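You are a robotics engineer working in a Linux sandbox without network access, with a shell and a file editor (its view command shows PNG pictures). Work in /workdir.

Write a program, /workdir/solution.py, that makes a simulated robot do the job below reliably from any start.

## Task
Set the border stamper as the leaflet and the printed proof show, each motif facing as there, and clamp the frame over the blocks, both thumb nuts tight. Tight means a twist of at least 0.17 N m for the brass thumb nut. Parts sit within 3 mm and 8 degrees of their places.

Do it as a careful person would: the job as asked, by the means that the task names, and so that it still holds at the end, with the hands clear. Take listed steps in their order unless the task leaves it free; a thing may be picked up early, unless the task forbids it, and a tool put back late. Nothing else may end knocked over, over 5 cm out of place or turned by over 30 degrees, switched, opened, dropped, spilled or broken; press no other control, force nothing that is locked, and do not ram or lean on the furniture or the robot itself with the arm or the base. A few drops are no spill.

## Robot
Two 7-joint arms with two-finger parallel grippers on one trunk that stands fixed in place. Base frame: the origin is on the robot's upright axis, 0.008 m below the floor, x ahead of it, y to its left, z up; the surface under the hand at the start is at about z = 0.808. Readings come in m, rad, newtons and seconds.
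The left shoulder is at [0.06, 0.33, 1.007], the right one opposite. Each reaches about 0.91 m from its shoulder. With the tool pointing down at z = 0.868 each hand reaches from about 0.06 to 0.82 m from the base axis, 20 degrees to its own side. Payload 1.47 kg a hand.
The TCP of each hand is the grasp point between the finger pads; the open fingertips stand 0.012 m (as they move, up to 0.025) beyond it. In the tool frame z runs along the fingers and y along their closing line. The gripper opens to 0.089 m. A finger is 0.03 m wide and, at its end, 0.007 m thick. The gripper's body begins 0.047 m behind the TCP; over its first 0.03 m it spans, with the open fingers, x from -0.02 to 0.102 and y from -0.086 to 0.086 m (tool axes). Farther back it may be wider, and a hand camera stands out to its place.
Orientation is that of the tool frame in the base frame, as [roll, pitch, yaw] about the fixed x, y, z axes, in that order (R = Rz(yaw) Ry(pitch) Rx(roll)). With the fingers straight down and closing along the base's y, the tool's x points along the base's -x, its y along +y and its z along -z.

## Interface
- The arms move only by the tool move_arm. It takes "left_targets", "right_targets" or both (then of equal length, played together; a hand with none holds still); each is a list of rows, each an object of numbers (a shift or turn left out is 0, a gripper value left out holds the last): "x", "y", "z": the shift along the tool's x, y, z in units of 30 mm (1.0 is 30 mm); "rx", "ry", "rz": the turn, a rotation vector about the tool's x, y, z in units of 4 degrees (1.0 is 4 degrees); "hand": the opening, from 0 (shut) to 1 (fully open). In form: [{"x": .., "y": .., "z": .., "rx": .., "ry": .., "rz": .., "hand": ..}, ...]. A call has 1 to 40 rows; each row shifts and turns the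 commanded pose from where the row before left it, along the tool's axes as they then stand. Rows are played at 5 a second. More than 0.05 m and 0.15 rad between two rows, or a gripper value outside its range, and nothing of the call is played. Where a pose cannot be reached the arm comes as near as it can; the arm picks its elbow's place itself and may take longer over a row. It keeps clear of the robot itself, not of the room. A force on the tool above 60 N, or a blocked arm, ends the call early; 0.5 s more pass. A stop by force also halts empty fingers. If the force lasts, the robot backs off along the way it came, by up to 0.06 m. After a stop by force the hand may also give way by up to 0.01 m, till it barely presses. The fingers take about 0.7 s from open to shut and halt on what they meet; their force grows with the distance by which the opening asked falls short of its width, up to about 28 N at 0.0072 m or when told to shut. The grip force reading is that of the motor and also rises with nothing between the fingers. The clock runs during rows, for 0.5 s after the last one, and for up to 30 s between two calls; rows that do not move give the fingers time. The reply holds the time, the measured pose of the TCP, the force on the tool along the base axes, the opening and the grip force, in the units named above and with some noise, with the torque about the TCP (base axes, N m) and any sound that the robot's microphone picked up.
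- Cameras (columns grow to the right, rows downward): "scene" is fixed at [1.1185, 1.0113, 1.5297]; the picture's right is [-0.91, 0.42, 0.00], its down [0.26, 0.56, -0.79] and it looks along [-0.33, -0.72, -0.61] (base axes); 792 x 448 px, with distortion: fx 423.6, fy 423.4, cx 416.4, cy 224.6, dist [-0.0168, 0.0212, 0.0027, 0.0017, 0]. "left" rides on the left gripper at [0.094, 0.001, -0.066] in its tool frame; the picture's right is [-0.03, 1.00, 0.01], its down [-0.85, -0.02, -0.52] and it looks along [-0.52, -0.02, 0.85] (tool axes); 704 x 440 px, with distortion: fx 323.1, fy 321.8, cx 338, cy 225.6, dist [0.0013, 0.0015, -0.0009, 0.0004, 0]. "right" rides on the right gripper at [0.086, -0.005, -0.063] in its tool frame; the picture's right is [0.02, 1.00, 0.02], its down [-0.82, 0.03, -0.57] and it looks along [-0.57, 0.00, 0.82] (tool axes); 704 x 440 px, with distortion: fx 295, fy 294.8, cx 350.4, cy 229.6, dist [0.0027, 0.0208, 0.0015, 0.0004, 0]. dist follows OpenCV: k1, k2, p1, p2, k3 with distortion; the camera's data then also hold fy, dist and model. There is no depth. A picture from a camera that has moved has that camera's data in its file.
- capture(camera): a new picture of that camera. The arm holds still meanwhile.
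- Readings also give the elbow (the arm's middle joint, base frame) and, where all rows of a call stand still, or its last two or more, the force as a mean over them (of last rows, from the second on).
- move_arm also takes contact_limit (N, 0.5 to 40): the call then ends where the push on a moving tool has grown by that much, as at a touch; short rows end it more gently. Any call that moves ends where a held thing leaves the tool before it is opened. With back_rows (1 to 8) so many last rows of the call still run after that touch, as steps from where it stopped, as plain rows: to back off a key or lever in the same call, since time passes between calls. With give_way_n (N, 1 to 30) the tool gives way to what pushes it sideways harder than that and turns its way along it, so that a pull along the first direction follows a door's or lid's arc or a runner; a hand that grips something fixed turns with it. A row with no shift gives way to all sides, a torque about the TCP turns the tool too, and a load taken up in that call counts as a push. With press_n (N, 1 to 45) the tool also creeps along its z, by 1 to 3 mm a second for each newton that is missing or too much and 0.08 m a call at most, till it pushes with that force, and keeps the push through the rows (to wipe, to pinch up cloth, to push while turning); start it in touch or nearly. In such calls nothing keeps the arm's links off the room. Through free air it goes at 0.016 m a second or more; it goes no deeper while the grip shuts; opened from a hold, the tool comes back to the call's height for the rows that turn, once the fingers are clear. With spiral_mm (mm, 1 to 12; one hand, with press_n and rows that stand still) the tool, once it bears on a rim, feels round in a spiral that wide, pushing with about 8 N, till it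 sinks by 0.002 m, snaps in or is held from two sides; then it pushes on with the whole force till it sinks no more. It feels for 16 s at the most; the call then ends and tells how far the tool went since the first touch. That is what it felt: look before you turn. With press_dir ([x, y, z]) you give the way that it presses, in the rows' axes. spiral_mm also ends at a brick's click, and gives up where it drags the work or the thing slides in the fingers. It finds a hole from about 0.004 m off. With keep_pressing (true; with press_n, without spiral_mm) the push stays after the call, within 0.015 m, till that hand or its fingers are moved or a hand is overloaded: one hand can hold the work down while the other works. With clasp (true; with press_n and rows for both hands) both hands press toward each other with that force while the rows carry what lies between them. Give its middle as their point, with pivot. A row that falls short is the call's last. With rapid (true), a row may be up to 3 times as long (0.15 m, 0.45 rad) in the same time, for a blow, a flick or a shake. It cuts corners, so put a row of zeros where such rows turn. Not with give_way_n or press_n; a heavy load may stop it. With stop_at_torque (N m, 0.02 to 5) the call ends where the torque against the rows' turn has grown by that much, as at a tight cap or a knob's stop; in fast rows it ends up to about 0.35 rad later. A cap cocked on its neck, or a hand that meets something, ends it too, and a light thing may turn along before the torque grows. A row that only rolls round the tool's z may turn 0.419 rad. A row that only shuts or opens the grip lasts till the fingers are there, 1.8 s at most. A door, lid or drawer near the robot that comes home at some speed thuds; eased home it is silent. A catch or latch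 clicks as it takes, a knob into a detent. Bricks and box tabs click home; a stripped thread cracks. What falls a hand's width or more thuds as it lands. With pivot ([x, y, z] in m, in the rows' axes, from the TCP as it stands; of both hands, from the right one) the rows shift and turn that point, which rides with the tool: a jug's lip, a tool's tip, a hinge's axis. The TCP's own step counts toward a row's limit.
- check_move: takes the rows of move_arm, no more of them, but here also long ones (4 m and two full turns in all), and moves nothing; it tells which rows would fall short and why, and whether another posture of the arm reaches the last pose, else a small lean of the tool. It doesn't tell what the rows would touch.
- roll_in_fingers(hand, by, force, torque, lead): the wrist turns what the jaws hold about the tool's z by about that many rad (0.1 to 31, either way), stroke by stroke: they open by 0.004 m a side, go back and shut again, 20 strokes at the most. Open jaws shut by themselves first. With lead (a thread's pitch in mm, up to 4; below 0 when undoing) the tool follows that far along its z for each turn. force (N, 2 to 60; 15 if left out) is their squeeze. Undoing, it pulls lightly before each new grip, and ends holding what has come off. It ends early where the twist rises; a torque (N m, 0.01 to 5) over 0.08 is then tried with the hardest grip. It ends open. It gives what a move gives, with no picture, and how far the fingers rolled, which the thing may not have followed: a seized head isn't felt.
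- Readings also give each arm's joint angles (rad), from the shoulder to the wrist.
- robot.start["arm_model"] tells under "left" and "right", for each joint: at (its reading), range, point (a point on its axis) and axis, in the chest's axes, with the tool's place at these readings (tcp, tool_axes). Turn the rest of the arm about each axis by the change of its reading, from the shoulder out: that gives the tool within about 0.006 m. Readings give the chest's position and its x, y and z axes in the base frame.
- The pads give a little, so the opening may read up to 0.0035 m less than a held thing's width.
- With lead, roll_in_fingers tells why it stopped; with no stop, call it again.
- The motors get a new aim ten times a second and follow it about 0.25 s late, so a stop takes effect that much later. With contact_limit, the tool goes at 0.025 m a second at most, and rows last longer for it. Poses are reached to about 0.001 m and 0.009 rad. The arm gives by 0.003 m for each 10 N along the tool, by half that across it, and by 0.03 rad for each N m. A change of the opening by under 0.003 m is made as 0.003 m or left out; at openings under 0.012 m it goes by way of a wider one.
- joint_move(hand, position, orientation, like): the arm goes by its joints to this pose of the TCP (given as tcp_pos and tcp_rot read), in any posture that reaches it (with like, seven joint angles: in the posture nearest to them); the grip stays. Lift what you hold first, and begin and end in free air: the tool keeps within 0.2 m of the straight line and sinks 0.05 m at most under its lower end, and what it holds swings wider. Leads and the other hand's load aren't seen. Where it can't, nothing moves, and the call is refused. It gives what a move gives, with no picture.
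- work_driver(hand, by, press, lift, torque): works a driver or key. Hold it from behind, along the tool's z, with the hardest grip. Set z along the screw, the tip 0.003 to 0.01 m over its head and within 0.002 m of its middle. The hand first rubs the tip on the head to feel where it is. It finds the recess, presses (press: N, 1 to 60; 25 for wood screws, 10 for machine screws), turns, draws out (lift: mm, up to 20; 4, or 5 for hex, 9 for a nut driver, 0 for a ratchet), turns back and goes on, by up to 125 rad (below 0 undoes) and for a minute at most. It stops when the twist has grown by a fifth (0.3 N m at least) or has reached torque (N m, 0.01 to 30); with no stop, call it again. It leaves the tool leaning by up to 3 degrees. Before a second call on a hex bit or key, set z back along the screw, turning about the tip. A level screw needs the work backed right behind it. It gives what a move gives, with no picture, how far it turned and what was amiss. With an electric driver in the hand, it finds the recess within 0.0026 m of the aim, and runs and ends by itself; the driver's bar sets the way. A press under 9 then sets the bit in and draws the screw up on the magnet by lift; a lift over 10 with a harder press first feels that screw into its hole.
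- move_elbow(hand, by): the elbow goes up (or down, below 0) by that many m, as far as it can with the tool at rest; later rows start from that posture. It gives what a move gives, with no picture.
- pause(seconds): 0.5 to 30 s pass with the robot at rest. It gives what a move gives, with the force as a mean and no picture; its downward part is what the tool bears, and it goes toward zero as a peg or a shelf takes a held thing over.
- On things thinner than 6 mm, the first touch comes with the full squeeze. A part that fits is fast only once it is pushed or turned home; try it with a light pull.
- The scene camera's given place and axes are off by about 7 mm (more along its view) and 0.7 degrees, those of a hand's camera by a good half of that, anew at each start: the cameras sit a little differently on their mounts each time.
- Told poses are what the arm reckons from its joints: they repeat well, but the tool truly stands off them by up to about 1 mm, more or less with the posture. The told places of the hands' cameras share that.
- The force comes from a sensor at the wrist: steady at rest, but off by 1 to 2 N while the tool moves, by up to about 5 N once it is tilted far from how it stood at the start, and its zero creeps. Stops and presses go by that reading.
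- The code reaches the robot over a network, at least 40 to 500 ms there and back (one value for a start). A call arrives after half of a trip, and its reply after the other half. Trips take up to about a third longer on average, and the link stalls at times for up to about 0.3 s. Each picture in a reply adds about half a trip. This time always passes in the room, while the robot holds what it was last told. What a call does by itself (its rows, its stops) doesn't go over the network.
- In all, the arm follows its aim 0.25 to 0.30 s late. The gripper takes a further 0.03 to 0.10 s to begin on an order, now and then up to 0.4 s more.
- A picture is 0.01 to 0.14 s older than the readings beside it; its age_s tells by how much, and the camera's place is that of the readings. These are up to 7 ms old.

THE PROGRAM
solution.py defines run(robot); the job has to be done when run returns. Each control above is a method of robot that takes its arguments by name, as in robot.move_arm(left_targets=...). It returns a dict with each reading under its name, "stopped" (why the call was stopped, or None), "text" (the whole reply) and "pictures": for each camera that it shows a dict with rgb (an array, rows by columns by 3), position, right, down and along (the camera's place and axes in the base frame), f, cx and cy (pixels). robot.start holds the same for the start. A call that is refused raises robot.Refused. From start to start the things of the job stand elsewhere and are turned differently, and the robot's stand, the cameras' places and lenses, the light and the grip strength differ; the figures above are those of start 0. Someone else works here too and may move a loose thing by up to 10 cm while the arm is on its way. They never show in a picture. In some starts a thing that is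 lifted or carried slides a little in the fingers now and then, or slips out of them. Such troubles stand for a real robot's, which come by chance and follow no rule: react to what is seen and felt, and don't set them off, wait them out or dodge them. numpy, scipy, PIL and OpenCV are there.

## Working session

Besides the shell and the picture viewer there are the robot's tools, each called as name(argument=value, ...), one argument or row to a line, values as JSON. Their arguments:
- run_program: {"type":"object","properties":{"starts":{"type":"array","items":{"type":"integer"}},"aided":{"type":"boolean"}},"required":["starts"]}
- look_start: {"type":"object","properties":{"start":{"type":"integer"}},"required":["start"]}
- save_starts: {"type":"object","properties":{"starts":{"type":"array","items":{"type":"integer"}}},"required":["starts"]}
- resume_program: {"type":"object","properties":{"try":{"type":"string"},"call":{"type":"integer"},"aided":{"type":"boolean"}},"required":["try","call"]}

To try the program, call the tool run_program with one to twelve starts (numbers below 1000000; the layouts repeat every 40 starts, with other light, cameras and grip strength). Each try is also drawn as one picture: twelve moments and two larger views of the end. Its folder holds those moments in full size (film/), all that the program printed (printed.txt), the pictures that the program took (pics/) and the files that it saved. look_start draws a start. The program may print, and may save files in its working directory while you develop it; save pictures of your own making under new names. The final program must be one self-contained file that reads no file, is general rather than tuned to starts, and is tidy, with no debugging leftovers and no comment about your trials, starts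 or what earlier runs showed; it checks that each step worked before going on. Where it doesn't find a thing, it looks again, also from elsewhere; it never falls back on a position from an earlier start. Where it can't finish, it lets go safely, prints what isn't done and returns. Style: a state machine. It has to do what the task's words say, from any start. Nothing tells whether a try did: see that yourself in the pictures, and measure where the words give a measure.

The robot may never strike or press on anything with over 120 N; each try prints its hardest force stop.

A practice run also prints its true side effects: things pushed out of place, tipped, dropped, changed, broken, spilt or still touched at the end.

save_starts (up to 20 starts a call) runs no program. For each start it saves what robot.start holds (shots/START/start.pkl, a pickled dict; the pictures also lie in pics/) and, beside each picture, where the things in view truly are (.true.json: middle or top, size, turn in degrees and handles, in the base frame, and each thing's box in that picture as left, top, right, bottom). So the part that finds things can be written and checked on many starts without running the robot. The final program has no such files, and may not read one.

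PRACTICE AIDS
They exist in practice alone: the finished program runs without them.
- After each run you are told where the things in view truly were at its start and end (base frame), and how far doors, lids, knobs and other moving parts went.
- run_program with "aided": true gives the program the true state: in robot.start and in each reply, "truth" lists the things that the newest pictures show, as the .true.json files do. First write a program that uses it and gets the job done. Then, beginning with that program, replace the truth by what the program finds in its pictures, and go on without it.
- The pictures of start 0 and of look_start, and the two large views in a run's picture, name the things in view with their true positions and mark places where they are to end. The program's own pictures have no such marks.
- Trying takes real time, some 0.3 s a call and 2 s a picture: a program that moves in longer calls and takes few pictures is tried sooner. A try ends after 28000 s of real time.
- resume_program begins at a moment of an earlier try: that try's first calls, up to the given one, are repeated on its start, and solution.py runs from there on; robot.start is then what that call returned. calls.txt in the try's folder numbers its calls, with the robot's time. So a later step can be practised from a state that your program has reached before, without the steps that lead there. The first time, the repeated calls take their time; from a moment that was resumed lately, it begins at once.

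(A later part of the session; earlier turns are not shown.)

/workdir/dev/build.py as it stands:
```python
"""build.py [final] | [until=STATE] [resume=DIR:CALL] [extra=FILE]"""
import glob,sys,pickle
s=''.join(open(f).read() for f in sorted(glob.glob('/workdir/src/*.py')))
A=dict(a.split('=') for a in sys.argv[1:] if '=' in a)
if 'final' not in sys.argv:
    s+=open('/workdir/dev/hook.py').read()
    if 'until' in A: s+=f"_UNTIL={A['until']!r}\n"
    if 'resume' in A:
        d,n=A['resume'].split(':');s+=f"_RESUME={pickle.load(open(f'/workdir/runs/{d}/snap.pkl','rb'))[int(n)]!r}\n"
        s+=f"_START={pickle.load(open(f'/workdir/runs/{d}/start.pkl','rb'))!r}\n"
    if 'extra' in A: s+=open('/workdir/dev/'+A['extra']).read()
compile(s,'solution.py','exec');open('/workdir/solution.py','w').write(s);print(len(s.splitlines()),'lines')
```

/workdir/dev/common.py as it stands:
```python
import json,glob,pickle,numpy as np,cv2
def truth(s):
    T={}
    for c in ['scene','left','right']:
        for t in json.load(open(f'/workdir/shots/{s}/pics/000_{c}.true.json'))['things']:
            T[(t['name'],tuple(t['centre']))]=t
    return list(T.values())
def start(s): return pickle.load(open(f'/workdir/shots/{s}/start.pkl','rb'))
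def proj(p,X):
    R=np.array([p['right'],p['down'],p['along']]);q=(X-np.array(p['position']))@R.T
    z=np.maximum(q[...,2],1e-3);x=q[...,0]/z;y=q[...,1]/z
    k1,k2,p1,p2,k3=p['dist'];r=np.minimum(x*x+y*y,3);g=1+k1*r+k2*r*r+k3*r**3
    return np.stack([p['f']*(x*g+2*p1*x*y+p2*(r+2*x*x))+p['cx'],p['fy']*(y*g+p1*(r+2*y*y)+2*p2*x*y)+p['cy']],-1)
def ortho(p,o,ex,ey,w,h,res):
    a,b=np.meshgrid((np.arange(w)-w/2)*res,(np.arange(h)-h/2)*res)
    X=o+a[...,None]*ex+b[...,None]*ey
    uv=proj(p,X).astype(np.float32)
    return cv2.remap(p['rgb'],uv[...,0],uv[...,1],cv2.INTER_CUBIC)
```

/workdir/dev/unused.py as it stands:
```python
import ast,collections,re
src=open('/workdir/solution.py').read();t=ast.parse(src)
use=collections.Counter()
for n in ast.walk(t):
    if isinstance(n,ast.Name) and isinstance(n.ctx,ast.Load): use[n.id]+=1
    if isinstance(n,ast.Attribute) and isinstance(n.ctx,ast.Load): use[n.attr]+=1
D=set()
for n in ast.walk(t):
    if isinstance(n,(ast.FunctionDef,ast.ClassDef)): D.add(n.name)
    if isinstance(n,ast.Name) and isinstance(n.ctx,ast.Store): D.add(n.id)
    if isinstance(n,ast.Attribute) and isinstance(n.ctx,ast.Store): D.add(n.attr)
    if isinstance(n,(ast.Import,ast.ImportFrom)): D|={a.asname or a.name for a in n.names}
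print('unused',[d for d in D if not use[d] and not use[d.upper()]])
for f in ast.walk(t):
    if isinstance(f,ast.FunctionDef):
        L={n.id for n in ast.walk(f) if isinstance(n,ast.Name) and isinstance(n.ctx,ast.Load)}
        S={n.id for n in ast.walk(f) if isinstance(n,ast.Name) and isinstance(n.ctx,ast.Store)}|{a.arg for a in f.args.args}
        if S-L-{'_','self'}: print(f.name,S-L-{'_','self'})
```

```bash
cd /workdir && cat src/70_plan.py
```

```text
# ---------------------------------------------------------------- planning

BETWEEN_HANDS = (0.45, 0.0)
SPARE = 12 * MM
HOVER = 55 * MM
SECOND_CARRY, HANDY = 2.0, 2.4    # costs: of having to take a thing again, and the most that a handy transfer has
UNDERSIDE = np.array([(x, y, 2 * MM * (abs(x) < -HEEL - MM))
                      for x, y in grid(np.linspace(HEEL, -HEEL, 86), (-BED_WIDTH / 2, 0, BED_WIDTH / 2))])


@dataclass(eq=False)
class Grasp:
    """The tool's pose in the axes of the thing that it grips."""
    pose: np.ndarray
    width: float
    cost: float
    seating: float    # the further cost of mounting the thing so
    give: float = 4 * MM    # how much narrower the thing may prove between the jaws


def grasp(width, lowest, heading, lean, short=0.0, cost=0.0, mounts=False, axes=np.eye(4)):
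    """A grasp with the lowest corner of the fingers at that height; mounts tells if the thing can be mounted so.

    A lean below 0 brings the camera low, from where it judges a seat badly.
    Leaning fingers may stay short of the thing's far side, so that they clear the table when it lies on that side.
    """
    height = lowest + 9 * MM * np.cos(lean) + 15 * MM * abs(np.sin(lean))
    pads = axes @ turn(Z * heading) @ tool_pose((-short * np.sign(lean), 0, height), 0, lean)
    seating = 3 * min(lean, 0) ** 2 if mounts else np.inf
    return Grasp(pads @ shift(z=9 * MM - fingertip(width)), width, cost + 0.3 * abs(lean) + 40 * short, seating)


@functools.cache
def grasps_of(kind):
    if kind == "bed":
        return [grasp(BED_WIDTH, 2 * MM, *way, axes=shift(STUDS[1]))
                for way in grid((0, 180), np.arange(-10, 51, 10)) * DEG]
    if kind == "frame":
        return [grasp(FRAME_WIDTH, lowest, *way, cost=12 * abs(x) + 20 * lowest, mounts=lowest > 0, axes=shift(x))
                for lowest, x in grid((1.5, -3), np.arange(-90, 91, 15)) * MM
                for way in grid((0, 180), np.arange(0, 49, 12)) * DEG]
    headings = np.arange(0, 360, 30 if kind == "nut" else 90)
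    ways = [(heading * DEG, lean * DEG, short * MM)
            for heading, lean, short in grid(headings, np.arange(-90, 91, 15), (0, 4.5, 9))
            if not short or abs(lean) > 20 and (kind != "nut" or short < 5 and heading % 180 == 0)]
    over = shift(z=NUT_TOP if kind == "nut" else 8 * MM) @ turn(X * np.pi)
    if kind == "nut":
        return ([grasp(NUT, 8 * MM, *way, mounts=True) for way in ways if not way[1]]
                + [grasp(NUT, 1 * MM, *way) for way in ways]
                + [grasp(NUT, 0.5 * MM, *way, axes=over)
                   for way in ways if not way[2] and not 35 * DEG < abs(way[1]) < 70 * DEG])
    return ([grasp(BODY, FLANGE_TOP + 3.5 * MM, *way, mounts=abs(way[1]) < 50 * DEG and not way[2]) for way in ways]
            + [grasp(FLANGE, -2 * MM, *way, axes=over) for way in ways])


def rough_grasps(part):
    """Grasps from all sides on a part as it lies. The jaws may turn it, the more so the wider it is between them."""
    for heading, lean in grid(np.arange(0, 360, 15), np.arange(0, 51, 10)) * DEG:
        axes = inv(part.pose) @ flat_pose(part.foot, heading)
        across = apply(inv(axes), part.shape.points)[:, 1]
        width = np.ptp(across)
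        axes = axes @ shift(y=across.min() + width / 2)
        yield replace(grasp(width, 2 * MM, 0, lean, cost=60 * width, axes=axes), give=14 * MM)


@functools.cache
def viewpoints():
    """Camera poses a unit away from the origin, which they show a little above the middle; and their headings."""
    ways = grid(*[np.arange(-0.78, 0.8, 0.13)] * 2, np.arange(0, 360, 20) * DEG)
    sights = unit(raised(ways[:, :2], 1))
    return np.array([shift(*sight) @ turn(swing(Z, sight)) @ turn(Z * (heading - np.pi / 2)) @ turn(X * (np.pi - 0.12))
                     for sight, heading in zip(sights, ways[:, 2])]), ways[:, 2]


def awkwardness(hand, tools, above=HOVER):
    """The cost of tool poses and of the poses above them; infinite where they are not to be had."""
    tilt, slope = np.arccos(np.clip(-tools[..., 2, 2], -1, 1)), np.arcsin(np.clip(abs(tools[..., 2, 1]), 0, 1))
    costs, sound = np.full(tilt.shape, np.inf), (tilt < 56 * DEG) & (slope < 25 * DEG) & (tools[..., 2, 0] > -0.55)
    ease = np.minimum(hand.arm.ease(tools[sound]), hand.arm.ease(lifted(tools[sound], above)))
    costs[sound] = np.where(ease > 0, (tilt + 3 * slope)[sound] + 0.6 * (1 - ease) ** 2, np.inf)
    return costs


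@dataclass
class Place:
    """A pose for a thing, and what speaks against it; a seat on the bed has a key."""
    pose: np.ndarray
    cost: float = 0.0
    key: object = None


@dataclass
class Transfer:
    """A way to carry a thing to a place."""
    hand: Hand
    grasp: Grasp
    place: Place
    cost: float


class Planner:
    """Chooses hands, grasps and places."""

    def __init__(self, bench, hands):
        self.bench, self.hands = bench, hands
        self.chance = np.random.default_rng(0)    # keeps a stop that led nowhere from being chosen for ever
        for hand in hands:
            hand.arm.tall_things = [Bench.LEAFLET.at(bench.home)]

    def rests(self, thing, shunned=(), tilts=(0, 25)):
        """Places at which a loose thing can be let go; it settles upright or on its side."""
        if thing.kind == "frame":
            return [Place(self.bench.proof.pose @ flat_pose((x, 25 * MM, REST_TOP), yaw), abs(x) * 5)
                    for x, yaw in grid((0, 15 * MM, 30 * MM), (0, np.pi))]
        shape, rests = SHAPES[thing.kind], []
        spots = self.bench.free_spots(thing, shunned)
        for tilt, yaw, side in grid(tilts, np.arange(0, 360, 30), np.arange(0, 360, 90)) * DEG:
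            if tilt or not side:
                pose = turn(Z * yaw) @ turn(Y * tilt) @ turn(Z * side) @ shift(*-shape.middle)
                pose = lifted(pose, 6 * MM * (tilt > 102 * DEG) - apply(pose, shape.points)[:, 2].min())
                rests += [Place(flat_pose(spot, yaw_of(self.bench.home)) @ pose, cost + 2 * tilt)
                          for spot, cost in spots]
        return rests

    def transfer(self, thing, goals, active, stop_tilts=(), shunned=(), more_grasps=()):
        """The best way to take a thing to a goal, or else to a stop, with one of the tilts, from which there is one."""
        grasps = [*grasps_of(thing.kind), *more_grasps]
        grips = np.array([one.pose for one in grasps])
        obstacles, clapper = self.bench.obstacles(thing), self.bench.clapper

        def cramp(pose, index):
            boxes = placed(hand_boxes(grasps[index].width + SPARE), pose @ grips[index])
            room, risk = clearance(boxes, obstacles), -clearance(boxes, [clapper]) / (15 * MM)
            return np.inf if room < 0 else max(1 - room / (4 * MM), 0) + max(risk, 0)

        def costs_at(places):
            poses, costs = np.array([place.pose for place in places]), np.array([place.cost for place in places])
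            return np.array([awkwardness(hand, poses[:, None] @ grips) + costs[:, None] for hand in self.hands])

        def cheapest(places, costs):
            least, choice = np.inf, None
            for hand, place, index in zip(*np.unravel_index(np.argsort(costs, None)[:400], costs.shape)):
                if costs[hand, place, index] >= least:
                    break
                cost = costs[hand, place, index] + cramp(places[place].pose, index)
                if cost < least:
                    least, choice = cost, Transfer(self.hands[hand], grasps[index], places[place], cost)
            return choice

        if not goals:
            return None
        picking = costs_at([Place(thing.pose)])
        for costs, hand in zip(picking, self.hands):
            rolls = hand.arm.posture(thing.pose @ grips)[0][:, 6]
            costs += 0.05 * abs(rolls - hand.read("joint angles")[6]) if hand is active else 0.6
        for index in np.flatnonzero(np.isfinite(picking).any((0, 1))):
            picking[..., index] += cramp(thing.pose, index) + grasps[index].cost
        putting = costs_at(goals) + [0 if goals[0].key is None else one.seating for one in grasps]
        direct = cheapest(goals, picking + putting)
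        stops = self.rests(thing, shunned, stop_tilts) if stop_tilts and not direct else []
        if not stops:
            return direct
        onward = putting.min(1) + SECOND_CARRY
        for hand, index in np.argwhere(np.isfinite(onward)):
            onward[hand, index] += cramp(goals[putting[hand, :, index].argmin()].pose, index) + grasps[index].cost
        poses = np.array([stop.pose for stop in stops])
        tips = poses[:, None] @ np.array([one.pose @ shift(z=fingertip(one.width + SPARE)) for one in grasps])
        digging = tips[..., 2, 3] - abs(tips[..., 2, 0]) * FINGER_WIDTH / 2 < self.bench.level(place_of(poses))[:, None]
        stopping = np.where(digging, np.inf, costs_at(stops) + self.chance.uniform(0, 0.2, (len(stops), 1)))
        return cheapest(stops, picking + stopping + (stopping + onward[:, None]).min((0, 2))[:, None])

    def seats(self, kind, wanted):
        """The places on the bed for a kind of thing; wanted holds things by their keys, posed in the bed's axes."""
        return [Place(self.bench.bed.pose @ pose, key=key)
                for key, seat in wanted.items() if seat.kind == kind for pose in like_poses(kind, seat.pose)]

    def aside(self, part, active, shunned, wanted=None):
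        """The best way to get a part out of the shunned boxes: into a wanted seat that is handy, or onto a free spot.

        There it is stood upright; else laid on its side as a step towards that; else, taken anyhow, laid as it lies.
        """
        seating = wanted and self.transfer(part, self.seats(part.kind, wanted), active)
        if seating and seating.cost < HANDY:
            return seating
        upright = [replace(rest, cost=rest.cost + SECOND_CARRY) for rest in self.rests(part, shunned)]
        as_it_lies = [Place(flat_pose(spot, yaw) @ shift(*-part.foot) @ part.pose, cost + 3 * SECOND_CARRY)
                      for spot, cost in self.bench.free_spots(part, shunned) for yaw in np.arange(0, 360, 30) * DEG]
        return (self.transfer(part, upright, active, (90, 105) if part.kind == "nut" else (100, 120), shunned)
                or self.transfer(part, as_it_lies, active, more_grasps=rough_grasps(part)))

    def unloading(self, hand):
        """A pose in which the hand can put its load down as it holds it."""
        thing = Thing(hand.load.kind, hand.pose @ hand.load.pose)
        options = [(awkwardness(hand, rest.pose @ inv(hand.load.pose)) + rest.cost, rest.pose)
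                   for rest in self.rests(thing)]
        for cost, pose in sorted(options, key=lambda option: option[0]):
            boxes = placed(hand_boxes(hand.opening + SPARE), pose @ inv(hand.load.pose))
            if np.isfinite(cost) and clearance(boxes, self.bench.obstacles()) > 0:
                return pose
        raise Setback(f"there is no room for the {thing.kind}")

    def ascent(self, hand):
        """Poses by which the hand rises clear of the table; where there is room, it draws a part in from the brink."""
        bench, start = self.bench, hand.pose
        by = np.clip(bench.home[2, 3] + 0.11 - start[2, 3], 0, HOVER)
        if hand.load and hand.load.kind != "frame":
            boxes, obstacles = hand.boxes(), bench.obstacles()
            for inward, share in grid(np.arange(bench.BRINK - bench.inland(place_of(start)), 0.01, -0.025), (0.3, 0.6)):
                stops = [lifted(start, share * by), lifted(shift(*bench.edge[:3, 1] * inward) @ start, by)]
                room = min(clearance(placed(boxes, pose), obstacles) for pose in hand.way(*stops, 0.008))
                if room > 7 * MM and hand.arm.ease(stops[1]) > 0:
                    return stops
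        return [lifted(start, by / 2), hand.arm.drawn_in(lifted(start, by))]

    def route(self, hand, goal, opening=None):
        """Poses by which the hand gets to a goal: the lowest way that is clear and within reach."""
        def over(pose, z):
            return hand.arm.drawn_in(at_height(pose, max(pose[2, 3], z)))

        def room(pose):
            return clearance(placed(boxes, pose), obstacles)

        boxes, obstacles, routes = hand.boxes(opening), self.bench.obstacles(), []
        wanted = min(12 * MM, room(hand.pose) - MM, room(goal) - MM)
        for rise in (0, 0.025, 0.06, 0.12, 0.22):
            z = min(hand.pose[2, 3], goal[2, 3]) + rise
            stops = [over(hand.pose, z), over(goal, z)][:2 * bool(rise)] + [goal]
            poses = hand.path(stops, 0.02)
            flaw = max(wanted - min(map(room, poses)), 0) - 0.01 * min(hand.arm.ease(np.array(poses)).min() + 0.15, 0)
            if flaw <= 0:
                return stops
            routes.append((flaw, stops))
        return min(routes, key=lambda route: route[0])[1]

    def outlook(self, target, fineness, active, earlier=()):
        """A hand and its pose for a picture of the target, that fine per pixel, from another side than earlier ones."""
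        cameras, headings = viewpoints()
        sights, options = place_of(cameras), []
        costs = 2 * (1 - sights[:, 2]) + 0.2 * abs(wrap(headings - yaw_of(self.bench.home) - np.pi / 2)) ** 2
        for view in earlier:
            apart = np.arccos((sights @ unit(place_of(view.camera) - target)).clip(-1, 1))
            costs = costs + 12 * (25 * DEG - apart).clip(0, None)
        for hand in self.hands:
            tools = cameras @ inv(hand.mount)
            tools[:, :3, 3] += target + sights * (fineness * hand.focal - 1)
            ease = hand.arm.ease(tools)
            folded = (0.3 - hand.arm.posture(tools)[0][:, 1]).clip(0, None)
            total = costs + 0.4 * (1 - ease) ** 2 + folded + 0.8 * (hand is not active)
            options += [(total[k], hand, tools[k]) for k in np.flatnonzero((ease > 0.1) & (tools[:, 2, 2] < -0.45))]
        obstacles = self.bench.obstacles() + [Bench.LOW_CLUTTER.at(self.bench.home)]
        for _, hand, tool in sorted(options, key=lambda option: option[0]):
            if clearance(placed(hand_boxes(OPEN), tool), obstacles) > 15 * MM:
                return hand, tool
        return None

    def pitched_bed(self, pose, pitch):
        """The bed over a level pose, with its near end raised by that angle, let down till it touches."""
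        pose = pose @ shift(HEEL) @ turn(-Y * pitch) @ shift(-HEEL)
        underside = apply(pose, UNDERSIDE)
        return lifted(pose, (self.bench.level(underside) - underside[:, 2]).max())

    def resting_bed(self, pose):
        """The bed as it comes to lie at a place, maybe with one end on a board."""
        poses = [self.pitched_bed(levelled(pose), pitch) for pitch in np.arange(0, 3, 0.05) * DEG]
        return min(poses, key=lambda one: one[2, 3])

    def raised_bed(self, pose, share):
        """The bed with its near end raised, by that share of what it takes to clear block board and clapper."""
        pitch = 3 * DEG
        for box, room in ((self.bench.board, 6 * MM), (self.bench.clapper, 14 * MM * (UNDERSIDE[:, 0] > POCKETS[-1]))):
            above = UNDERSIDE[box.distance(apply(pose, UNDERSIDE), 2) < room, 0]
            pitch = max(pitch, np.arctan2(box.high[2] + 2 * MM, above.min(initial=1) - HEEL))
        return self.pitched_bed(pose, min(pitch, 13 * DEG) * share)

    def haul(self, start, goal):
        """Poses of the bed as it is raised at its near end, swung about its heel, slid, swung again and lowered."""
        heels = [apply(pose, HEEL * X) for pose in (start, goal)]
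        run = (heels[1] - heels[0]) * np.sign((heels[1] - heels[0]) @ start[:3, 0])
        course = np.arctan2(run[1], run[0]) if np.linalg.norm(run) > 0.1 else yaw_of(start)
        lying = min(tilt_of(start) / tilt_of(self.raised_bed(levelled(start), 1)), 1)
        stages = np.array([(*heels[end][:2], wrap(yaw - course), share) for end, yaw, share in (
            (0, yaw_of(start), lying), (0, yaw_of(start), 1), (0, course, 1),
            (1, course, 1), (1, yaw_of(goal), 1), (1, yaw_of(goal), 0))])
        steps = [stages[:1]] + [np.linspace(a, b, int(np.linalg.norm((b - a) * (1, 1, 0.4, 0.08)) / 0.008) + 2)[1:]
                                for a, b in zip(stages, stages[1:])]
        return np.array([self.raised_bed(flat_pose((x, y, 0), course + yaw) @ shift(-HEEL), share)
                         for x, y, yaw, share in np.concatenate(steps)])

    def hauler(self, poses):
        """The cost of taking the bed through the poses, and the hand and grasp that do it best."""
        options = [(awkwardness(hand, poses[::3] @ one.pose, 0.02).max() + one.cost, hand, one)
                   for hand in self.hands for one in grasps_of("bed")]
        beside = [box for box in self.bench.fixtures() + self.bench.frame_boxes() if box is not self.bench.board]

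        def cramped(cost, hand, one):
            boxes = placed(hand_boxes(one.width), one.pose) + SHAPES["bed"].boxes[:1]
            room = min(clearance(placed(boxes, pose), beside) for pose in [*poses[4::4], poses[-1]])
            return cost + max(1 - room / (10 * MM), 0) ** 2 * 4, hand, one

        options.sort(key=lambda option: option[0])
        return min([cramped(*option) for option in options[:3] if np.isfinite(option[0])] or options,
                   key=lambda option: option[0])

    def lane(self, poses):
        """Boxes round all that the bed and the fingers sweep."""
        swept = [Box.slab(BED_LENGTH + 0.03, BED_WIDTH + 0.03, -6 * MM, 0.1),
                 Box.slab(0.08, 0.11, -6 * MM, 0.1, STUDS[1])]
        return [box.at(pose) for pose in [*poses[::3], poses[-1]] for box in swept]

    def discomfort(self, pose):
        """The cost of working with the bed at a pose; infinite unless it lies firm and both studs are within reach."""
        bench, along = self.bench, np.arange(0, 0.1, 0.004)
        spots = apply(pose, raised(grid(along, (-10 * MM, 10 * MM)), 0)[:, None] * [(1, 1, 0), (-1, 1, 0)])
        firm = along[(bench.board.distance(spots, 2) < 0).reshape(len(along), -1).all(1)].max(initial=0)
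        studs = apply(pose, [(x, 0, 0.075) for x in STUDS])
        ease = np.max([[hand.arm.ease(hand.arm.plumb(stud)) for stud in studs] for hand in self.hands], 0).min()
        if firm < 45 * MM or ease < 0 or bench.near_cup(studs[1], 0.11) or bench.clapper.distance(studs[1], 2) < 0.05:
            return np.inf
        return 3 * (1 - firm / 0.1) ** 2 + 2 * (1 - ease) ** 2

    def work_place(self):
        """A pose for the bed across the block board, with its heel off the board; None if it can be taken to none."""
        bench, options = self.bench, []
        for x, y, yaw in grid(np.arange(0.1, 0.22, 0.012), np.arange(-0.024, 0.025, 0.008), np.arange(-39, 7, 3) * DEG):
            pose = bench.home @ flat_pose((x, y, 0), yaw) @ shift(-HEEL)
            if bench.board.distance(apply(pose, UNDERSIDE[:3]), 2).min() > 38 * MM:
                strip = Box.slab(BED_LENGTH + 0.06, BED_WIDTH + 0.06, 0, 0.1).at(pose)
                crowd = sum(strip.distance(part.middle, 2) < 0 for part in bench.loose)
                squeeze = max(1 - clearance(placed(SHAPES["bed"].boxes, pose), [bench.proof]) / (12 * MM), 0)
                options.append((self.discomfort(pose) + 0.15 * crowd + 4 * squeeze + 15 * abs(y), pose))
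        least, choice = np.inf, None
        for rank, (cost, pose) in enumerate(sorted(options, key=lambda option: option[0])):
            if cost >= least or rank > 25 and least < cost + 3:
                break
            cost += self.hauler(self.haul(bench.bed.pose, pose))[0]
            if cost < least:
                least, choice = cost, pose
        return choice
```

```bash
cd /workdir && python dev/build.py final && timeout 60 python dev/unused.py; awk 'length>120' solution.py | wc -l; grep -n "open(\|pickle\|truth\|import " solution.py; grep -n "#" solution.py | grep -v "# ----" | cut -c1-170; cp solution.py dev/final_v1.py
```

```text
2261 lines
unused ['__init__', '_']
0
6:import collections
7:import contextlib
8:import enum
9:import functools
10:import itertools
11:from dataclasses import dataclass, replace
13:import cv2
14:import numpy as np
15:from scipy import ndimage
16:from scipy.spatial import cKDTree
17:from scipy.spatial.transform import Rotation
262:HEEL = -170 * MM    # where the bed stands when its other end is raised
269:TABLE_HEIGHT = 0.8    # roughly; the bed tells the true one
465:        in_sight = (seen & shown).sum() / np.clip(seen.sum(), 1, 200)    # of a long thing, one end is enough
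1085:    KEPT_CLEAR = [Box.slab(0.5, 1, 0, 0.28, x=-0.445),         # the leaflet's side
1086:                  Box.slab(2, 0.5, 0, 0.21, y=0.42),           # the back, with iron and sprayer
1087:                  Box.slab(0.7, 0.4, 0, 0.02, x=-0.15, y=0.28)]  # the ironing pad
1089:    BRINK = 0.11    # what is dropped nearer than this to the edge may bounce off the table
1221:SECOND_CARRY, HANDY = 2.0, 2.4    # costs: of having to take a thing again, and the most that a handy transfer has
1232:    seating: float    # the further cost of mounting the thing so
1233:    give: float = 4 * MM    # how much narrower the thing may prove between the jaws
1321:        self.chance = np.random.default_rng(0)    # keeps a stop that led nowhere from being chosen for ever
1558:WIDE, MEDIUM, CLOSE = 0.85 * MM, 0.75 * MM, 0.55 * MM    # what a pixel spans in a view of a region, the bed, a part
1563:HAUL_PACE = 1.7 * MM    # any faster, and the jerks of its rubber feet work the bed out of the fingers
1564:ENDS_UNSEEN = np.array([0, 1, 1, 1, 1, 1])    # from near, nothing tells where the frame is along its length
1565:BED_PLAY = leeway(2, 1, 0.4, 0.5) * (1, 1, 1, 0, 1, 1)    # it may lie pitched, with its feet on a board
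2094:            right.look()    # tells how its camera sits
```

run_program(
  starts=[28,29,30,31,32,33],
)

```text
start 28: the program ran to its end; ended at 1286 s after 545 calls; force stops 0; side effects: none; picture: runs/061_start28/film.png
truly, at the start (base frame, m): stamper bed middle [0.815, 0.044, 0.825], turned -143.0 degrees; green leaf block middle [0.494, 0.006, 0.819], turned -69.0 degrees; blue flower block middle [0.435, -0.35, 0.819], turned 140.0 degrees; green leaf block middle [0.493, -0.19, 0.827], turned 128.0 degrees; yellow diamond block middle [0.442, -0.12, 0.827], turned -143.0 degrees; red heart block middle [0.601, -0.141, 0.827], turned 116.0 degrees; yellow diamond block middle [0.482, -0.32, 0.819], turned 78.0 degrees; green leaf block middle [0.525, -0.275, 0.824], turned -77.0 degrees; blue flower block middle [0.567, -0.189, 0.827], turned -79.0 degrees; green leaf block middle [0.343, -0.189, 0.819], turned -19.0 degrees; clamp frame middle [0.73, 0.103, 0.827], turned -139.0 degrees; brass thumb nut middle [0.409, -0.228, 0.815], turned 54.0 degrees; brass thumb nut middle [0.54, -0.129, 0.823], turned 116.0 degrees; block board middle [0.522, -0.141, 0.812], turned -138.0 degrees; proof board middle [0.713, 0.122, 0.815], turned -139.0 degrees; filling cup middle [0.5, -0.477, 0.855], turned 97.0 degrees
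truly, at the end (base frame, m): stamper bed middle [0.524, -0.105, 0.832], turned -161.0 degrees; green leaf block middle [0.637, -0.065, 0.835], turned 20.0 degrees; blue flower block middle [0.608, -0.076, 0.835], turned 19.0 degrees; green leaf block middle [0.411, -0.144, 0.837], turned -161.0 degrees; yellow diamond block middle [0.552, -0.095, 0.836], turned -161.0 degrees; red heart block middle [0.524, -0.105, 0.836], turned -162.0 degrees; yellow diamond block middle [0.482, -0.32, 0.819], turned 78.0 degrees; green leaf block middle [0.581, -0.085, 0.836], turned -161.0 degrees; blue flower block middle [0.439, -0.134, 0.837], turned 19.0 degrees; green leaf block middle [0.467, -0.124, 0.837], turned 19.0 degrees; clamp frame middle [0.73, 0.103, 0.827], turned -139.0 degrees; brass thumb nut middle [0.409, -0.228, 0.815], turned 54.0 degrees; brass thumb nut middle [0.579, 0.044, 0.823], turned 124.0 degrees; trigger middle [0.589, -0.566, 0.957], turned to -0.0 degrees (shut 0.0, open 17.0); filling cup middle [0.5, -0.477, 0.855], turned 97.0 degrees; water sprayer middle [0.571, -0.574, 0.905], turned -153.0 degrees
truly, parts that move: trigger turns from 0 (shut) to 17 (open) degrees: -0 at the start, -0 to -0 on the way, -0 at the end; spray button slides from 0 (shut) to 5 (open) mm: -0 at the start, -0 to -0 on the way, -0 at the end; filler flap turns from 0 (shut) to 125 (open) degrees: 0 at the start, 0 to 0 on the way, 0 at the end
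CLEAR_LANE: the flower is not where it was
SET_BLOCK: there is no way to take the diamond
SET_BLOCK: there is no way to take the diamond
SET_BLOCK: there is no way to take the diamond
SET_BLOCK: there is no way to take the diamond
SET_BLOCK: there is no way to take the diamond
SET_BLOCK: there is no way to take the diamond
SET_BLOCK: there is no way to take the diamond
SET_BLOCK: there is no way to take the diamond
SET_BLOCK: there is no way to take the diamond
SET_BLOCK: there is no way to take the diamond
SET_BLOCK: there is no way to take the diamond
Not done: 1 blocks are not set; the frame is not on; 2 of the nuts are not tight; the stamper is not back in its place.

start 29: the program ran to its end; ended at 1377 s after 440 calls; force stops 0; side effects: none; picture: runs/061_start29/film.png
truly, at the start (base frame, m): stamper bed middle [0.726, 0.131, 0.82], turned -132.0 degrees; green leaf block middle [0.397, 0.015, 0.819], turned 176.0 degrees; blue flower block middle [0.355, -0.192, 0.815], turned 176.0 degrees; green leaf block middle [0.453, 0.0, 0.823], turned 30.0 degrees; yellow diamond block middle [0.339, -0.085, 0.823], turned 9.0 degrees; red heart block middle [0.254, -0.169, 0.815], turned -133.0 degrees; yellow diamond block middle [0.444, -0.153, 0.823], turned 16.0 degrees; green leaf block middle [0.346, -0.028, 0.815], turned 156.0 degrees; blue flower block middle [0.432, -0.201, 0.823], turned -170.0 degrees; green leaf block middle [0.587, -0.1, 0.815], turned -117.0 degrees; clamp frame middle [0.672, 0.196, 0.82], turned -71.0 degrees; brass thumb nut middle [0.578, -0.034, 0.819], turned 172.0 degrees; brass thumb nut middle [0.443, 0.073, 0.81], turned -57.0 degrees; block board middle [0.456, -0.076, 0.807], turned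 -133.0 degrees; filling cup middle [0.465, -0.378, 0.85], turned 31.0 degrees; trigger middle [0.559, -0.439, 0.952], turned to -0.0 degrees (shut 0.0, open 17.0)
truly, at the end (base frame, m): stamper bed middle [0.726, 0.132, 0.82], turned -133.0 degrees; green leaf block middle [0.645, 0.044, 0.825], turned -133.0 degrees; blue flower block middle [0.665, 0.067, 0.825], turned -43.0 degrees; green leaf block middle [0.808, 0.221, 0.825], turned 47.0 degrees; yellow diamond block middle [0.706, 0.11, 0.825], turned 47.0 degrees; red heart block middle [0.726, 0.132, 0.825], turned -133.0 degrees; yellow diamond block middle [0.747, 0.155, 0.825], turned -133.0 degrees; green leaf block middle [0.686, 0.088, 0.825], turned 47.0 degrees; blue flower block middle [0.787, 0.198, 0.825], turned -133.0 degrees; green leaf block middle [0.767, 0.176, 0.825], turned -133.0 degrees; clamp frame middle [0.726, 0.131, 0.823], turned 47.0 degrees; brass thumb nut middle [0.833, 0.249, 0.834], turned -127.0 degrees; brass thumb nut middle [0.619, 0.016, 0.834], turned -64.0 degrees; trigger middle [0.559, -0.439, 0.952], turned to -0.0 degrees (shut 0.0, open 17.0); water sprayer middle [0.542, -0.449, 0.9], turned -151.0 degrees; filling cup middle [0.465, -0.378, 0.85], turned 31.0 degrees
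truly, parts that move: trigger turns from 0 (shut) to 17 (open) degrees: -0 at the start, -0 to -0 on the way, -0 at the end; spray button slides from 0 (shut) to 5 (open) mm: -0 at the start, -0 to -0 on the way, -0 at the end; filler flap turns from 0 (shut) to 125 (open) degrees: 0 at the start, 0 to 0 on the way, 0 at the end; steam dial turns from 0 (shut) to 120 (open) degrees: 0 at the start, 0 to 0 on the way, 0 at the end
The stamper is set and clamped.

start 30: the program ran to its end; ended at 1712 s after 480 calls; force stops 0; side effects: none; picture: runs/061_start30/film.png
truly, at the start (base frame, m): stamper bed middle [0.738, 0.092, 0.819], turned -131.0 degrees; green leaf block middle [0.421, -0.122, 0.821], turned -36.0 degrees; blue flower block middle [0.417, -0.258, 0.813], turned 177.0 degrees; green leaf block middle [0.321, -0.155, 0.817], turned 51.0 degrees; yellow diamond block middle [0.384, -0.202, 0.819], turned 119.0 degrees; red heart block middle [0.326, -0.238, 0.813], turned 36.0 degrees; yellow diamond block middle [0.573, -0.148, 0.813], turned -5.0 degrees; green leaf block middle [0.474, -0.041, 0.821], turned 97.0 degrees; blue flower block middle [0.484, -0.115, 0.821], turned -39.0 degrees; green leaf block middle [0.418, 0.002, 0.817], turned 145.0 degrees; clamp frame middle [0.641, 0.15, 0.819], turned -99.0 degrees; brass thumb nut middle [0.375, -0.296, 0.809], turned -83.0 degrees; brass thumb nut middle [0.459, -0.167, 0.817], turned 53.0 degrees; block board middle [0.454, -0.112, 0.806], turned -130.0 degrees; filling cup middle [0.458, -0.396, 0.849], turned 80.0 degrees; proof board middle [0.636, 0.176, 0.81], turned -132.0 degrees
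truly, at the end (base frame, m): stamper bed middle [0.741, 0.089, 0.819], turned -131.0 degrees; green leaf block middle [0.702, 0.044, 0.823], turned 49.0 degrees; blue flower block middle [0.801, 0.157, 0.823], turned 139.0 degrees; green leaf block middle [0.781, 0.135, 0.823], turned -131.0 degrees; yellow diamond block middle [0.761, 0.112, 0.823], turned -131.0 degrees; red heart block middle [0.741, 0.09, 0.823], turned -131.0 degrees; yellow diamond block middle [0.722, 0.067, 0.823], turned 49.0 degrees; green leaf block middle [0.662, -0.001, 0.823], turned -131.0 degrees; blue flower block middle [0.682, 0.022, 0.823], turned -41.0 degrees; green leaf block middle [0.821, 0.18, 0.823], turned 49.0 degrees; clamp frame middle [0.741, 0.089, 0.822], turned 49.0 degrees; brass thumb nut middle [0.636, -0.029, 0.833], turned -26.0 degrees; brass thumb nut middle [0.845, 0.208, 0.833], turned 39.0 degrees; trigger middle [0.551, -0.504, 0.951], turned to -0.0 degrees (shut 0.0, open 17.0); filling cup middle [0.458, -0.396, 0.849], turned 80.0 degrees; water sprayer middle [0.542, -0.522, 0.899], turned -119.0 degrees
truly, parts that move: trigger turns from 0 (shut) to 17 (open) degrees: -0 at the start, -0 to -0 on the way, -0 at the end; filler flap turns from 0 (shut) to 125 (open) degrees: 0 at the start, 0 to 0 on the way, 0 at the end; spray button slides from 0 (shut) to 5 (open) mm: -0 at the start, -0 to -0 on the way, -0 at the end; steam dial turns from 0 (shut) to 120 (open) degrees: 0 at the start, 0 to 0 on the way, 0 at the end
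The stamper is set and clamped.

start 31: the program ran to its end; ended at 1426 s after 431 calls; force stops 0; side effects: none; picture: runs/061_start31/film.png
truly, at the start (base frame, m): stamper bed middle [0.746, 0.159, 0.814], turned -128.0 degrees; green leaf block middle [0.466, 0.111, 0.808], turned -40.0 degrees; blue flower block middle [0.638, -0.022, 0.808], turned 24.0 degrees; green leaf block middle [0.342, -0.121, 0.808], turned -111.0 degrees; yellow diamond block middle [0.411, -0.034, 0.816], turned 180.0 degrees; red heart block middle [0.487, -0.003, 0.816], turned 164.0 degrees; yellow diamond block middle [0.45, -0.206, 0.808], turned -40.0 degrees; green leaf block middle [0.533, 0.046, 0.816], turned -168.0 degrees; blue flower block middle [0.389, 0.021, 0.808], turned -78.0 degrees; green leaf block middle [0.371, -0.165, 0.808], turned 80.0 degrees; clamp frame middle [0.688, 0.24, 0.816], turned -121.0 degrees; brass thumb nut middle [0.294, -0.088, 0.804], turned 72.0 degrees; brass thumb nut middle [0.446, -0.125, 0.812], turned -36.0 degrees; trigger middle [0.571, -0.386, 0.946], turned to -0.0 degrees (shut 0.0, open 17.0); filling cup middle [0.437, -0.307, 0.844], turned 63.0 degrees; water sprayer middle [0.559, -0.402, 0.894], turned -127.0 degrees
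truly, at the end (base frame, m): stamper bed middle [0.744, 0.155, 0.814], turned -128.0 degrees; green leaf block middle [0.781, 0.202, 0.818], turned -129.0 degrees; blue flower block middle [0.688, 0.085, 0.818], turned 52.0 degrees; green leaf block middle [0.817, 0.249, 0.818], turned 52.0 degrees; yellow diamond block middle [0.763, 0.178, 0.818], turned 51.0 degrees; red heart block middle [0.744, 0.154, 0.818], turned -128.0 degrees; yellow diamond block middle [0.725, 0.132, 0.818], turned -128.0 degrees; green leaf block middle [0.707, 0.108, 0.818], turned 53.0 degrees; blue flower block middle [0.799, 0.226, 0.818], turned -128.0 degrees; green leaf block middle [0.669, 0.061, 0.818], turned -128.0 degrees; clamp frame middle [0.744, 0.155, 0.816], turned 52.0 degrees; brass thumb nut middle [0.842, 0.279, 0.828], turned 85.0 degrees; brass thumb nut middle [0.646, 0.031, 0.828], turned -172.0 degrees; trigger middle [0.571, -0.386, 0.946], turned to -0.0 degrees (shut 0.0, open 17.0); creased tea-dyed calico middle [0.463, -0.717, 0.847], its own corners [[0.473, -0.535, 0.847], [0.295, -0.73, 0.848], [0.447, -0.881, 0.847], [0.625, -0.688, 0.847]], 100% lying open; filling cup middle [0.437, -0.307, 0.844], turned 63.0 degrees
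truly, parts that move: trigger turns from 0 (shut) to 17 (open) degrees: -0 at the start, -0 to -0 on the way, -0 at the end; filler flap turns from 0 (shut) to 125 (open) degrees: 0 at the start, 0 to 0 on the way, 0 at the end; spray button slides from 0 (shut) to 5 (open) mm: -0 at the start, -0 to -0 on the way, -0 at the end; steam dial turns from 0 (shut) to 120 (open) degrees: 0 at the start, 0 to 0 on the way, 0 at the end
The stamper is set and clamped.

start 32: the program ran to its end; ended at 1469 s after 502 calls; force stops 0; side effects: none; picture: runs/061_start32/film.png
truly, at the start (base frame, m): stamper bed middle [0.589, 0.525, 0.819], turned -95.0 degrees; green leaf block middle [0.426, 0.257, 0.821], turned 16.0 degrees; blue flower block middle [0.355, 0.211, 0.813], turned -56.0 degrees; green leaf block middle [0.571, 0.029, 0.813], turned -20.0 degrees; yellow diamond block middle [0.486, -0.035, 0.813], turned 175.0 degrees; red heart block middle [0.575, 0.239, 0.821], turned 20.0 degrees; yellow diamond block middle [0.519, 0.147, 0.821], turned 175.0 degrees; green leaf block middle [0.587, 0.124, 0.817], turned -134.0 degrees; blue flower block middle [0.504, 0.189, 0.821], turned 93.0 degrees; green leaf block middle [0.443, 0.143, 0.821], turned -10.0 degrees; clamp frame middle [0.48, 0.503, 0.818], turned -119.0 degrees; brass thumb nut middle [0.553, 0.303, 0.809], turned -152.0 degrees; brass thumb nut middle [0.485, 0.02, 0.809], turned -33.0 degrees; proof board middle [0.471, 0.504, 0.809], turned -93.0 degrees; filling cup middle [0.629, -0.09, 0.849], turned 115.0 degrees; block board middle [0.494, 0.178, 0.805], turned -95.0 degrees
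truly, at the end (base frame, m): stamper bed middle [0.589, 0.517, 0.819], turned -95.0 degrees; green leaf block middle [0.599, 0.636, 0.823], turned 85.0 degrees; blue flower block middle [0.597, 0.606, 0.823], turned 85.0 degrees; green leaf block middle [0.594, 0.576, 0.823], turned -95.0 degrees; yellow diamond block middle [0.587, 0.487, 0.823], turned -94.0 degrees; red heart block middle [0.59, 0.517, 0.823], turned -95.0 degrees; yellow diamond block middle [0.591, 0.546, 0.823], turned -95.0 degrees; green leaf block middle [0.584, 0.458, 0.823], turned 85.0 degrees; blue flower block middle [0.583, 0.428, 0.823], turned 85.0 degrees; green leaf block middle [0.58, 0.397, 0.823], turned -94.0 degrees; clamp frame middle [0.589, 0.517, 0.821], turned 86.0 degrees; brass thumb nut middle [0.576, 0.359, 0.833], turned -74.0 degrees; brass thumb nut middle [0.602, 0.674, 0.833], turned 38.0 degrees; proof board middle [0.471, 0.504, 0.809], turned -93.0 degrees
truly, parts that move: spray button slides from 0 (shut) to 5 (open) mm: -0 at the start, -0 to -0 on the way, -0 at the end; filler flap turns from 0 (shut) to 125 (open) degrees: 0 at the start, 0 to 0 on the way, 0 at the end; trigger turns from 0 (shut) to 17 (open) degrees: -0 at the start, -0 to -0 on the way, -0 at the end; steam dial turns from 0 (shut) to 120 (open) degrees: 0 at the start, 0 to 0 on the way, 0 at the end
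CLEAR_LANE: the leaf is not where it was
PULL_BED: the bed did not slide: stopped in row 8 (left hand): the force on the tool changed by as much as was asked; the commanded pose now lies on the row's line, as far along as the tool got
The stamper is set and clamped.

start 33: the program ran to its end; ended at 1768 s after 518 calls; force stops 0; side effects: none; picture: runs/061_start33/film.png
truly, at the start (base frame, m): stamper bed middle [0.797, 0.29, 0.813], turned -124.0 degrees; green leaf block middle [0.543, -0.021, 0.815], turned -65.0 degrees; blue flower block middle [0.556, 0.063, 0.815], turned -75.0 degrees; green leaf block middle [0.479, 0.147, 0.815], turned 33.0 degrees; yellow diamond block middle [0.627, -0.011, 0.807], turned -138.0 degrees; red heart block middle [0.535, -0.109, 0.807], turned -6.0 degrees; yellow diamond block middle [0.352, 0.019, 0.807], turned -156.0 degrees; green leaf block middle [0.463, 0.037, 0.815], turned 102.0 degrees; blue flower block middle [0.443, 0.081, 0.815], turned -4.0 degrees; green leaf block middle [0.443, -0.043, 0.807], turned 21.0 degrees; clamp frame middle [0.692, 0.345, 0.81], turned 5.0 degrees; brass thumb nut middle [0.381, -0.016, 0.803], turned -136.0 degrees; brass thumb nut middle [0.616, 0.13, 0.811], turned 64.0 degrees; filling cup middle [0.493, -0.215, 0.843], turned 77.0 degrees; block board middle [0.532, 0.082, 0.799], turned -120.0 degrees; trigger middle [0.646, -0.3, 0.945], turned to -0.0 degrees (shut 0.0, open 17.0)
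truly, at the end (base frame, m): stamper bed middle [0.797, 0.291, 0.813], turned -125.0 degrees; green leaf block middle [0.866, 0.39, 0.817], turned 55.0 degrees; blue flower block middle [0.746, 0.217, 0.817], turned -35.0 degrees; green leaf block middle [0.831, 0.34, 0.817], turned -125.0 degrees; yellow diamond block middle [0.78, 0.266, 0.817], turned 55.0 degrees; red heart block middle [0.797, 0.291, 0.817], turned -124.0 degrees; yellow diamond block middle [0.814, 0.316, 0.817], turned -125.0 degrees; green leaf block middle [0.763, 0.242, 0.817], turned 55.0 degrees; blue flower block middle [0.848, 0.364, 0.817], turned 145.0 degrees; green leaf block middle [0.729, 0.192, 0.817], turned -125.0 degrees; clamp frame middle [0.796, 0.29, 0.815], turned 55.0 degrees; brass thumb nut middle [0.707, 0.161, 0.827], turned -2.0 degrees; brass thumb nut middle [0.886, 0.421, 0.827], turned -144.0 degrees
truly, parts that move: trigger turns from 0 (shut) to 17 (open) degrees: -0 at the start, -0 to -0 on the way, -0 at the end; filler flap turns from 0 (shut) to 125 (open) degrees: 0 at the start, 0 to 0 on the way, 0 at the end; spray button slides from 0 (shut) to 5 (open) mm: -0 at the start, -0 to -0 on the way, -0 at the end; steam dial turns from 0 (shut) to 120 (open) degrees: 0 at the start, 0 to 0 on the way, 0 at the end
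CLEAR_LANE: the nut is not where it was
SET_BLOCK: a diamond is missing
The stamper is set and clamped.
```

View /workdir/runs/061_start28/film.png

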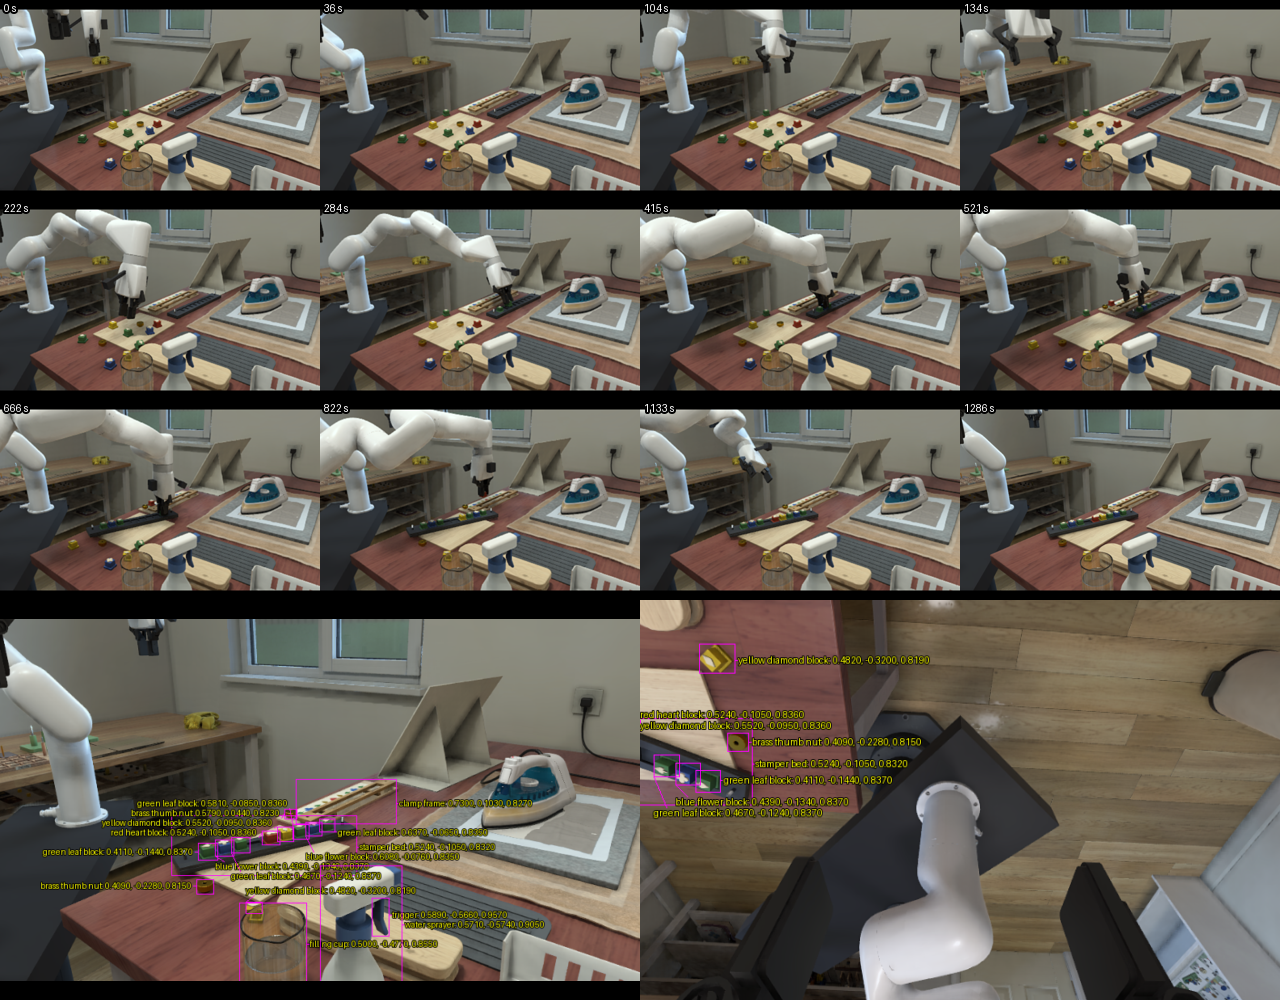

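```bash
cd /workdir && python dev/build.py && cat dev/lib.py dev/lg | cut -c1-200; ls runs/061_start28 runs/061_start28/pics | tail -8
```

```text
2371 lines
import glob,pickle,time,sys,json
from common import truth,start
for _f in sorted(glob.glob('/workdir/src/*.py')): exec(compile(open(_f).read(),_f,'exec'))
np.set_printoptions(precision=4,suppress=True,linewidth=170)
def told(p):
    C=shift(*p['position']);C[:3,:3]=Rotation.from_matrix(np.array([p['right'],p['down'],p['along']]).T).as_matrix();return C
KIND={'green leaf block':'leaf','blue flower block':'flower','yellow diamond block':'diamond','red heart block':'heart','brass thumb nut':'nut','stamper bed':'bed','clamp frame':'frame','proof board':
def tpose(t): return flat_pose(np.array(t['centre'])-Z*t['size'][2]/2,t['yaw']*DEG)
def draw(view,items,centre=None,half=(40,40),k=5,hiders=()):
    c=np.rint(view.project(centre)).astype(int) if centre is not None else np.array([352,220])
    o=c-half
    M=np.array([[k,0,-o[0]*k],[0,k,-o[1]*k]],float)
    im=cv2.warpAffine((255*view.image**.7).astype(np.uint8),M,(int(2*half[0]*k),int(2*half[1]*k)),flags=cv2.INTER_CUBIC)[...,::-1].copy()
    for sh,pose in items:
        px,n,seen=view.edges(sh,pose);seen&=view.shows(apply(pose,sh.points),hiders)
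        for p in px[seen]: cv2.circle(im,tuple(np.rint((p-o)*k*4).astype(int)),4 if k>1.5 else 2,(255,0,255),-1,cv2.LINE_AA,2)
    return im
def sheet(ims,cols,name='/workdir/view/a.png'):
    h=max(i.shape[0] for i in ims);w=max(i.shape[1] for i in ims)
    ims=[np.pad(i,((0,h-i.shape[0]),(0,w-i.shape[1]),(0,0))) for i in ims]
    while len(ims)%cols: ims.append(ims[0]*0)
    cv2.imwrite(name,np.vstack([np.hstack(ims[i:i+cols]) for i in range(0,len(ims),cols)]))
def show(P): return f"({P[0,3]*1e3:.1f} {P[1,3]*1e3:.1f} {P[2,3]*1e3:.1f} yaw {yaw_of(P)/DEG:.1f} tilt {tilt_of(P)/DEG:.1f})"
def tool(st,h): return shift(*st[h+'_tcp_pos'])@turn(Rotation.from_euler('xyz',st[h+'_tcp_rot']).as_rotvec())
def calib(st,h,pics=()):
    p=dict(st['pictures'][h]);M=inv(tool(st,h))@told(p);p['rgb']=np.mean([p['rgb']]+[q['rgb'] for q in pics],0)
    v=[View(p,M)];sh=finger_shape(st[h+'_grip_width'])
    q=refine(sh,search(sh,np.eye(4),v,leeway(4,4),sigmas=(6,4,3,2,1.4,1,0,0)),v,leeway(3,3,.25,.25))
    return inv(M)@inv(q)@M,score(sh,q,v),v[0],sh,q
SETS=sorted(glob.glob('/workdir/runs/01[12]_start*/data.pkl'),key=lambda f:int(f.split('start')[1].split('/')[0]))
def load(f):
    st,D=pickle.load(open(f,'rb'))
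    T=list({(t['name'],tuple(t['centre'])):t for d in D for t in d[5] if t['name'] in KIND}.values())
    E={h:calib(st,h,[d[2] for d in D if d[1]==h])[0] for h in ('left','right')}
    V={}
    for d in D: V.setdefault((d[0],d[1][0]),[]).append(View(d[2],told(d[2])@E[d[1]],[b.at(d[3]) for b in finger_boxes(d[4])]))
    for t in T: t['kind']=KIND[t['name']]
    return int(f.split('start')[1].split('/')[0]),V,T,{t['kind']:tpose(t) for t in T}
class Fake:
    def __init__(s,st): s.start=st
def bench_of(T):
    K={KIND[t['name']]:t for t in T if t['name'] in KIND}
    b=Bench(Thing('bed',tpose(K['bed'])))
    b.frame=Thing('frame',tpose(K['frame']));b.board=Box.slab(*K['board']['size'][:2],0,BOARD_TOP).at(at_height(tpose(K['board']),b.home[2,3]))
    b.proof=Box.slab(.35,.105,0,BOARD_TOP).at(at_height(tpose(K['proof']),b.home[2,3]) if 'proof' in K else b.at(.01,-.12)@turn(Z*.06))
    b.loose=[Thing(KIND[t['name']],tpose(t)) for t in T if KIND.get(t['name']) in list(MOTIFS)+['nut']]
    for t in T:
        if t['name']=='filling cup': b.cup=np.array(t['centre'])-Z*.0475
    return b

def rich(o):
    if isinstance(o, tuple) and len(o) == 2 and isinstance(o[0], str) and o[0][0] == '@':
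        x = object.__new__(globals()[o[0][1:]]); vars(x).update(rich(o[1])); return x
    if isinstance(o, list): return [rich(v) for v in o]
    if type(o) is dict: return {k: rich(v) for k, v in o.items()}
    return o
class Run:
    def __init__(s,d):
        s.d=D=f'/workdir/runs/{d}/';s.looks=pickle.load(open(D+'looks.pkl','rb'));s.pics=sorted(glob.glob(D+'pics/*.png'),key=lambda f:int(f.split('/')[-1].split('_')[0]))[-len(s.looks):]
        s.snaps=pickle.load(open(D+'snap.pkl','rb')) if glob.glob(D+'snap.pkl') else {}
    def view(s,n):
        L=s.looks[n-1];f=s.pics[n-1];p=json.load(open(f[:-3]+'json'));p['rgb']=cv2.imread(f)[...,::-1]
        return View(p,L['pose']@L['mount'],placed(finger_boxes(L['opening']),L['pose']))
    def snap(s,call): return rich(pickle.loads(s.snaps[max(k for k in s.snaps if k<=call)]))
    def bench(s,n): return s.snap(s.looks[n-1]['n']-1)['bench']
#!/bin/bash
# lg RUN FROM TO [width]
awk -F'[][ ]' -v a=$2 -v b=$3 '$2>=a && $2<=b' /workdir/runs/$1/log.txt | sed -E 's/ [0-9]+s\] +/] /; s/ +/ /g' | cut -c1-${4:-130}
578_right.json
578_right.png
582_right.json
582_right.png
585_right.json
585_right.png
588_right.json
588_right.png
```

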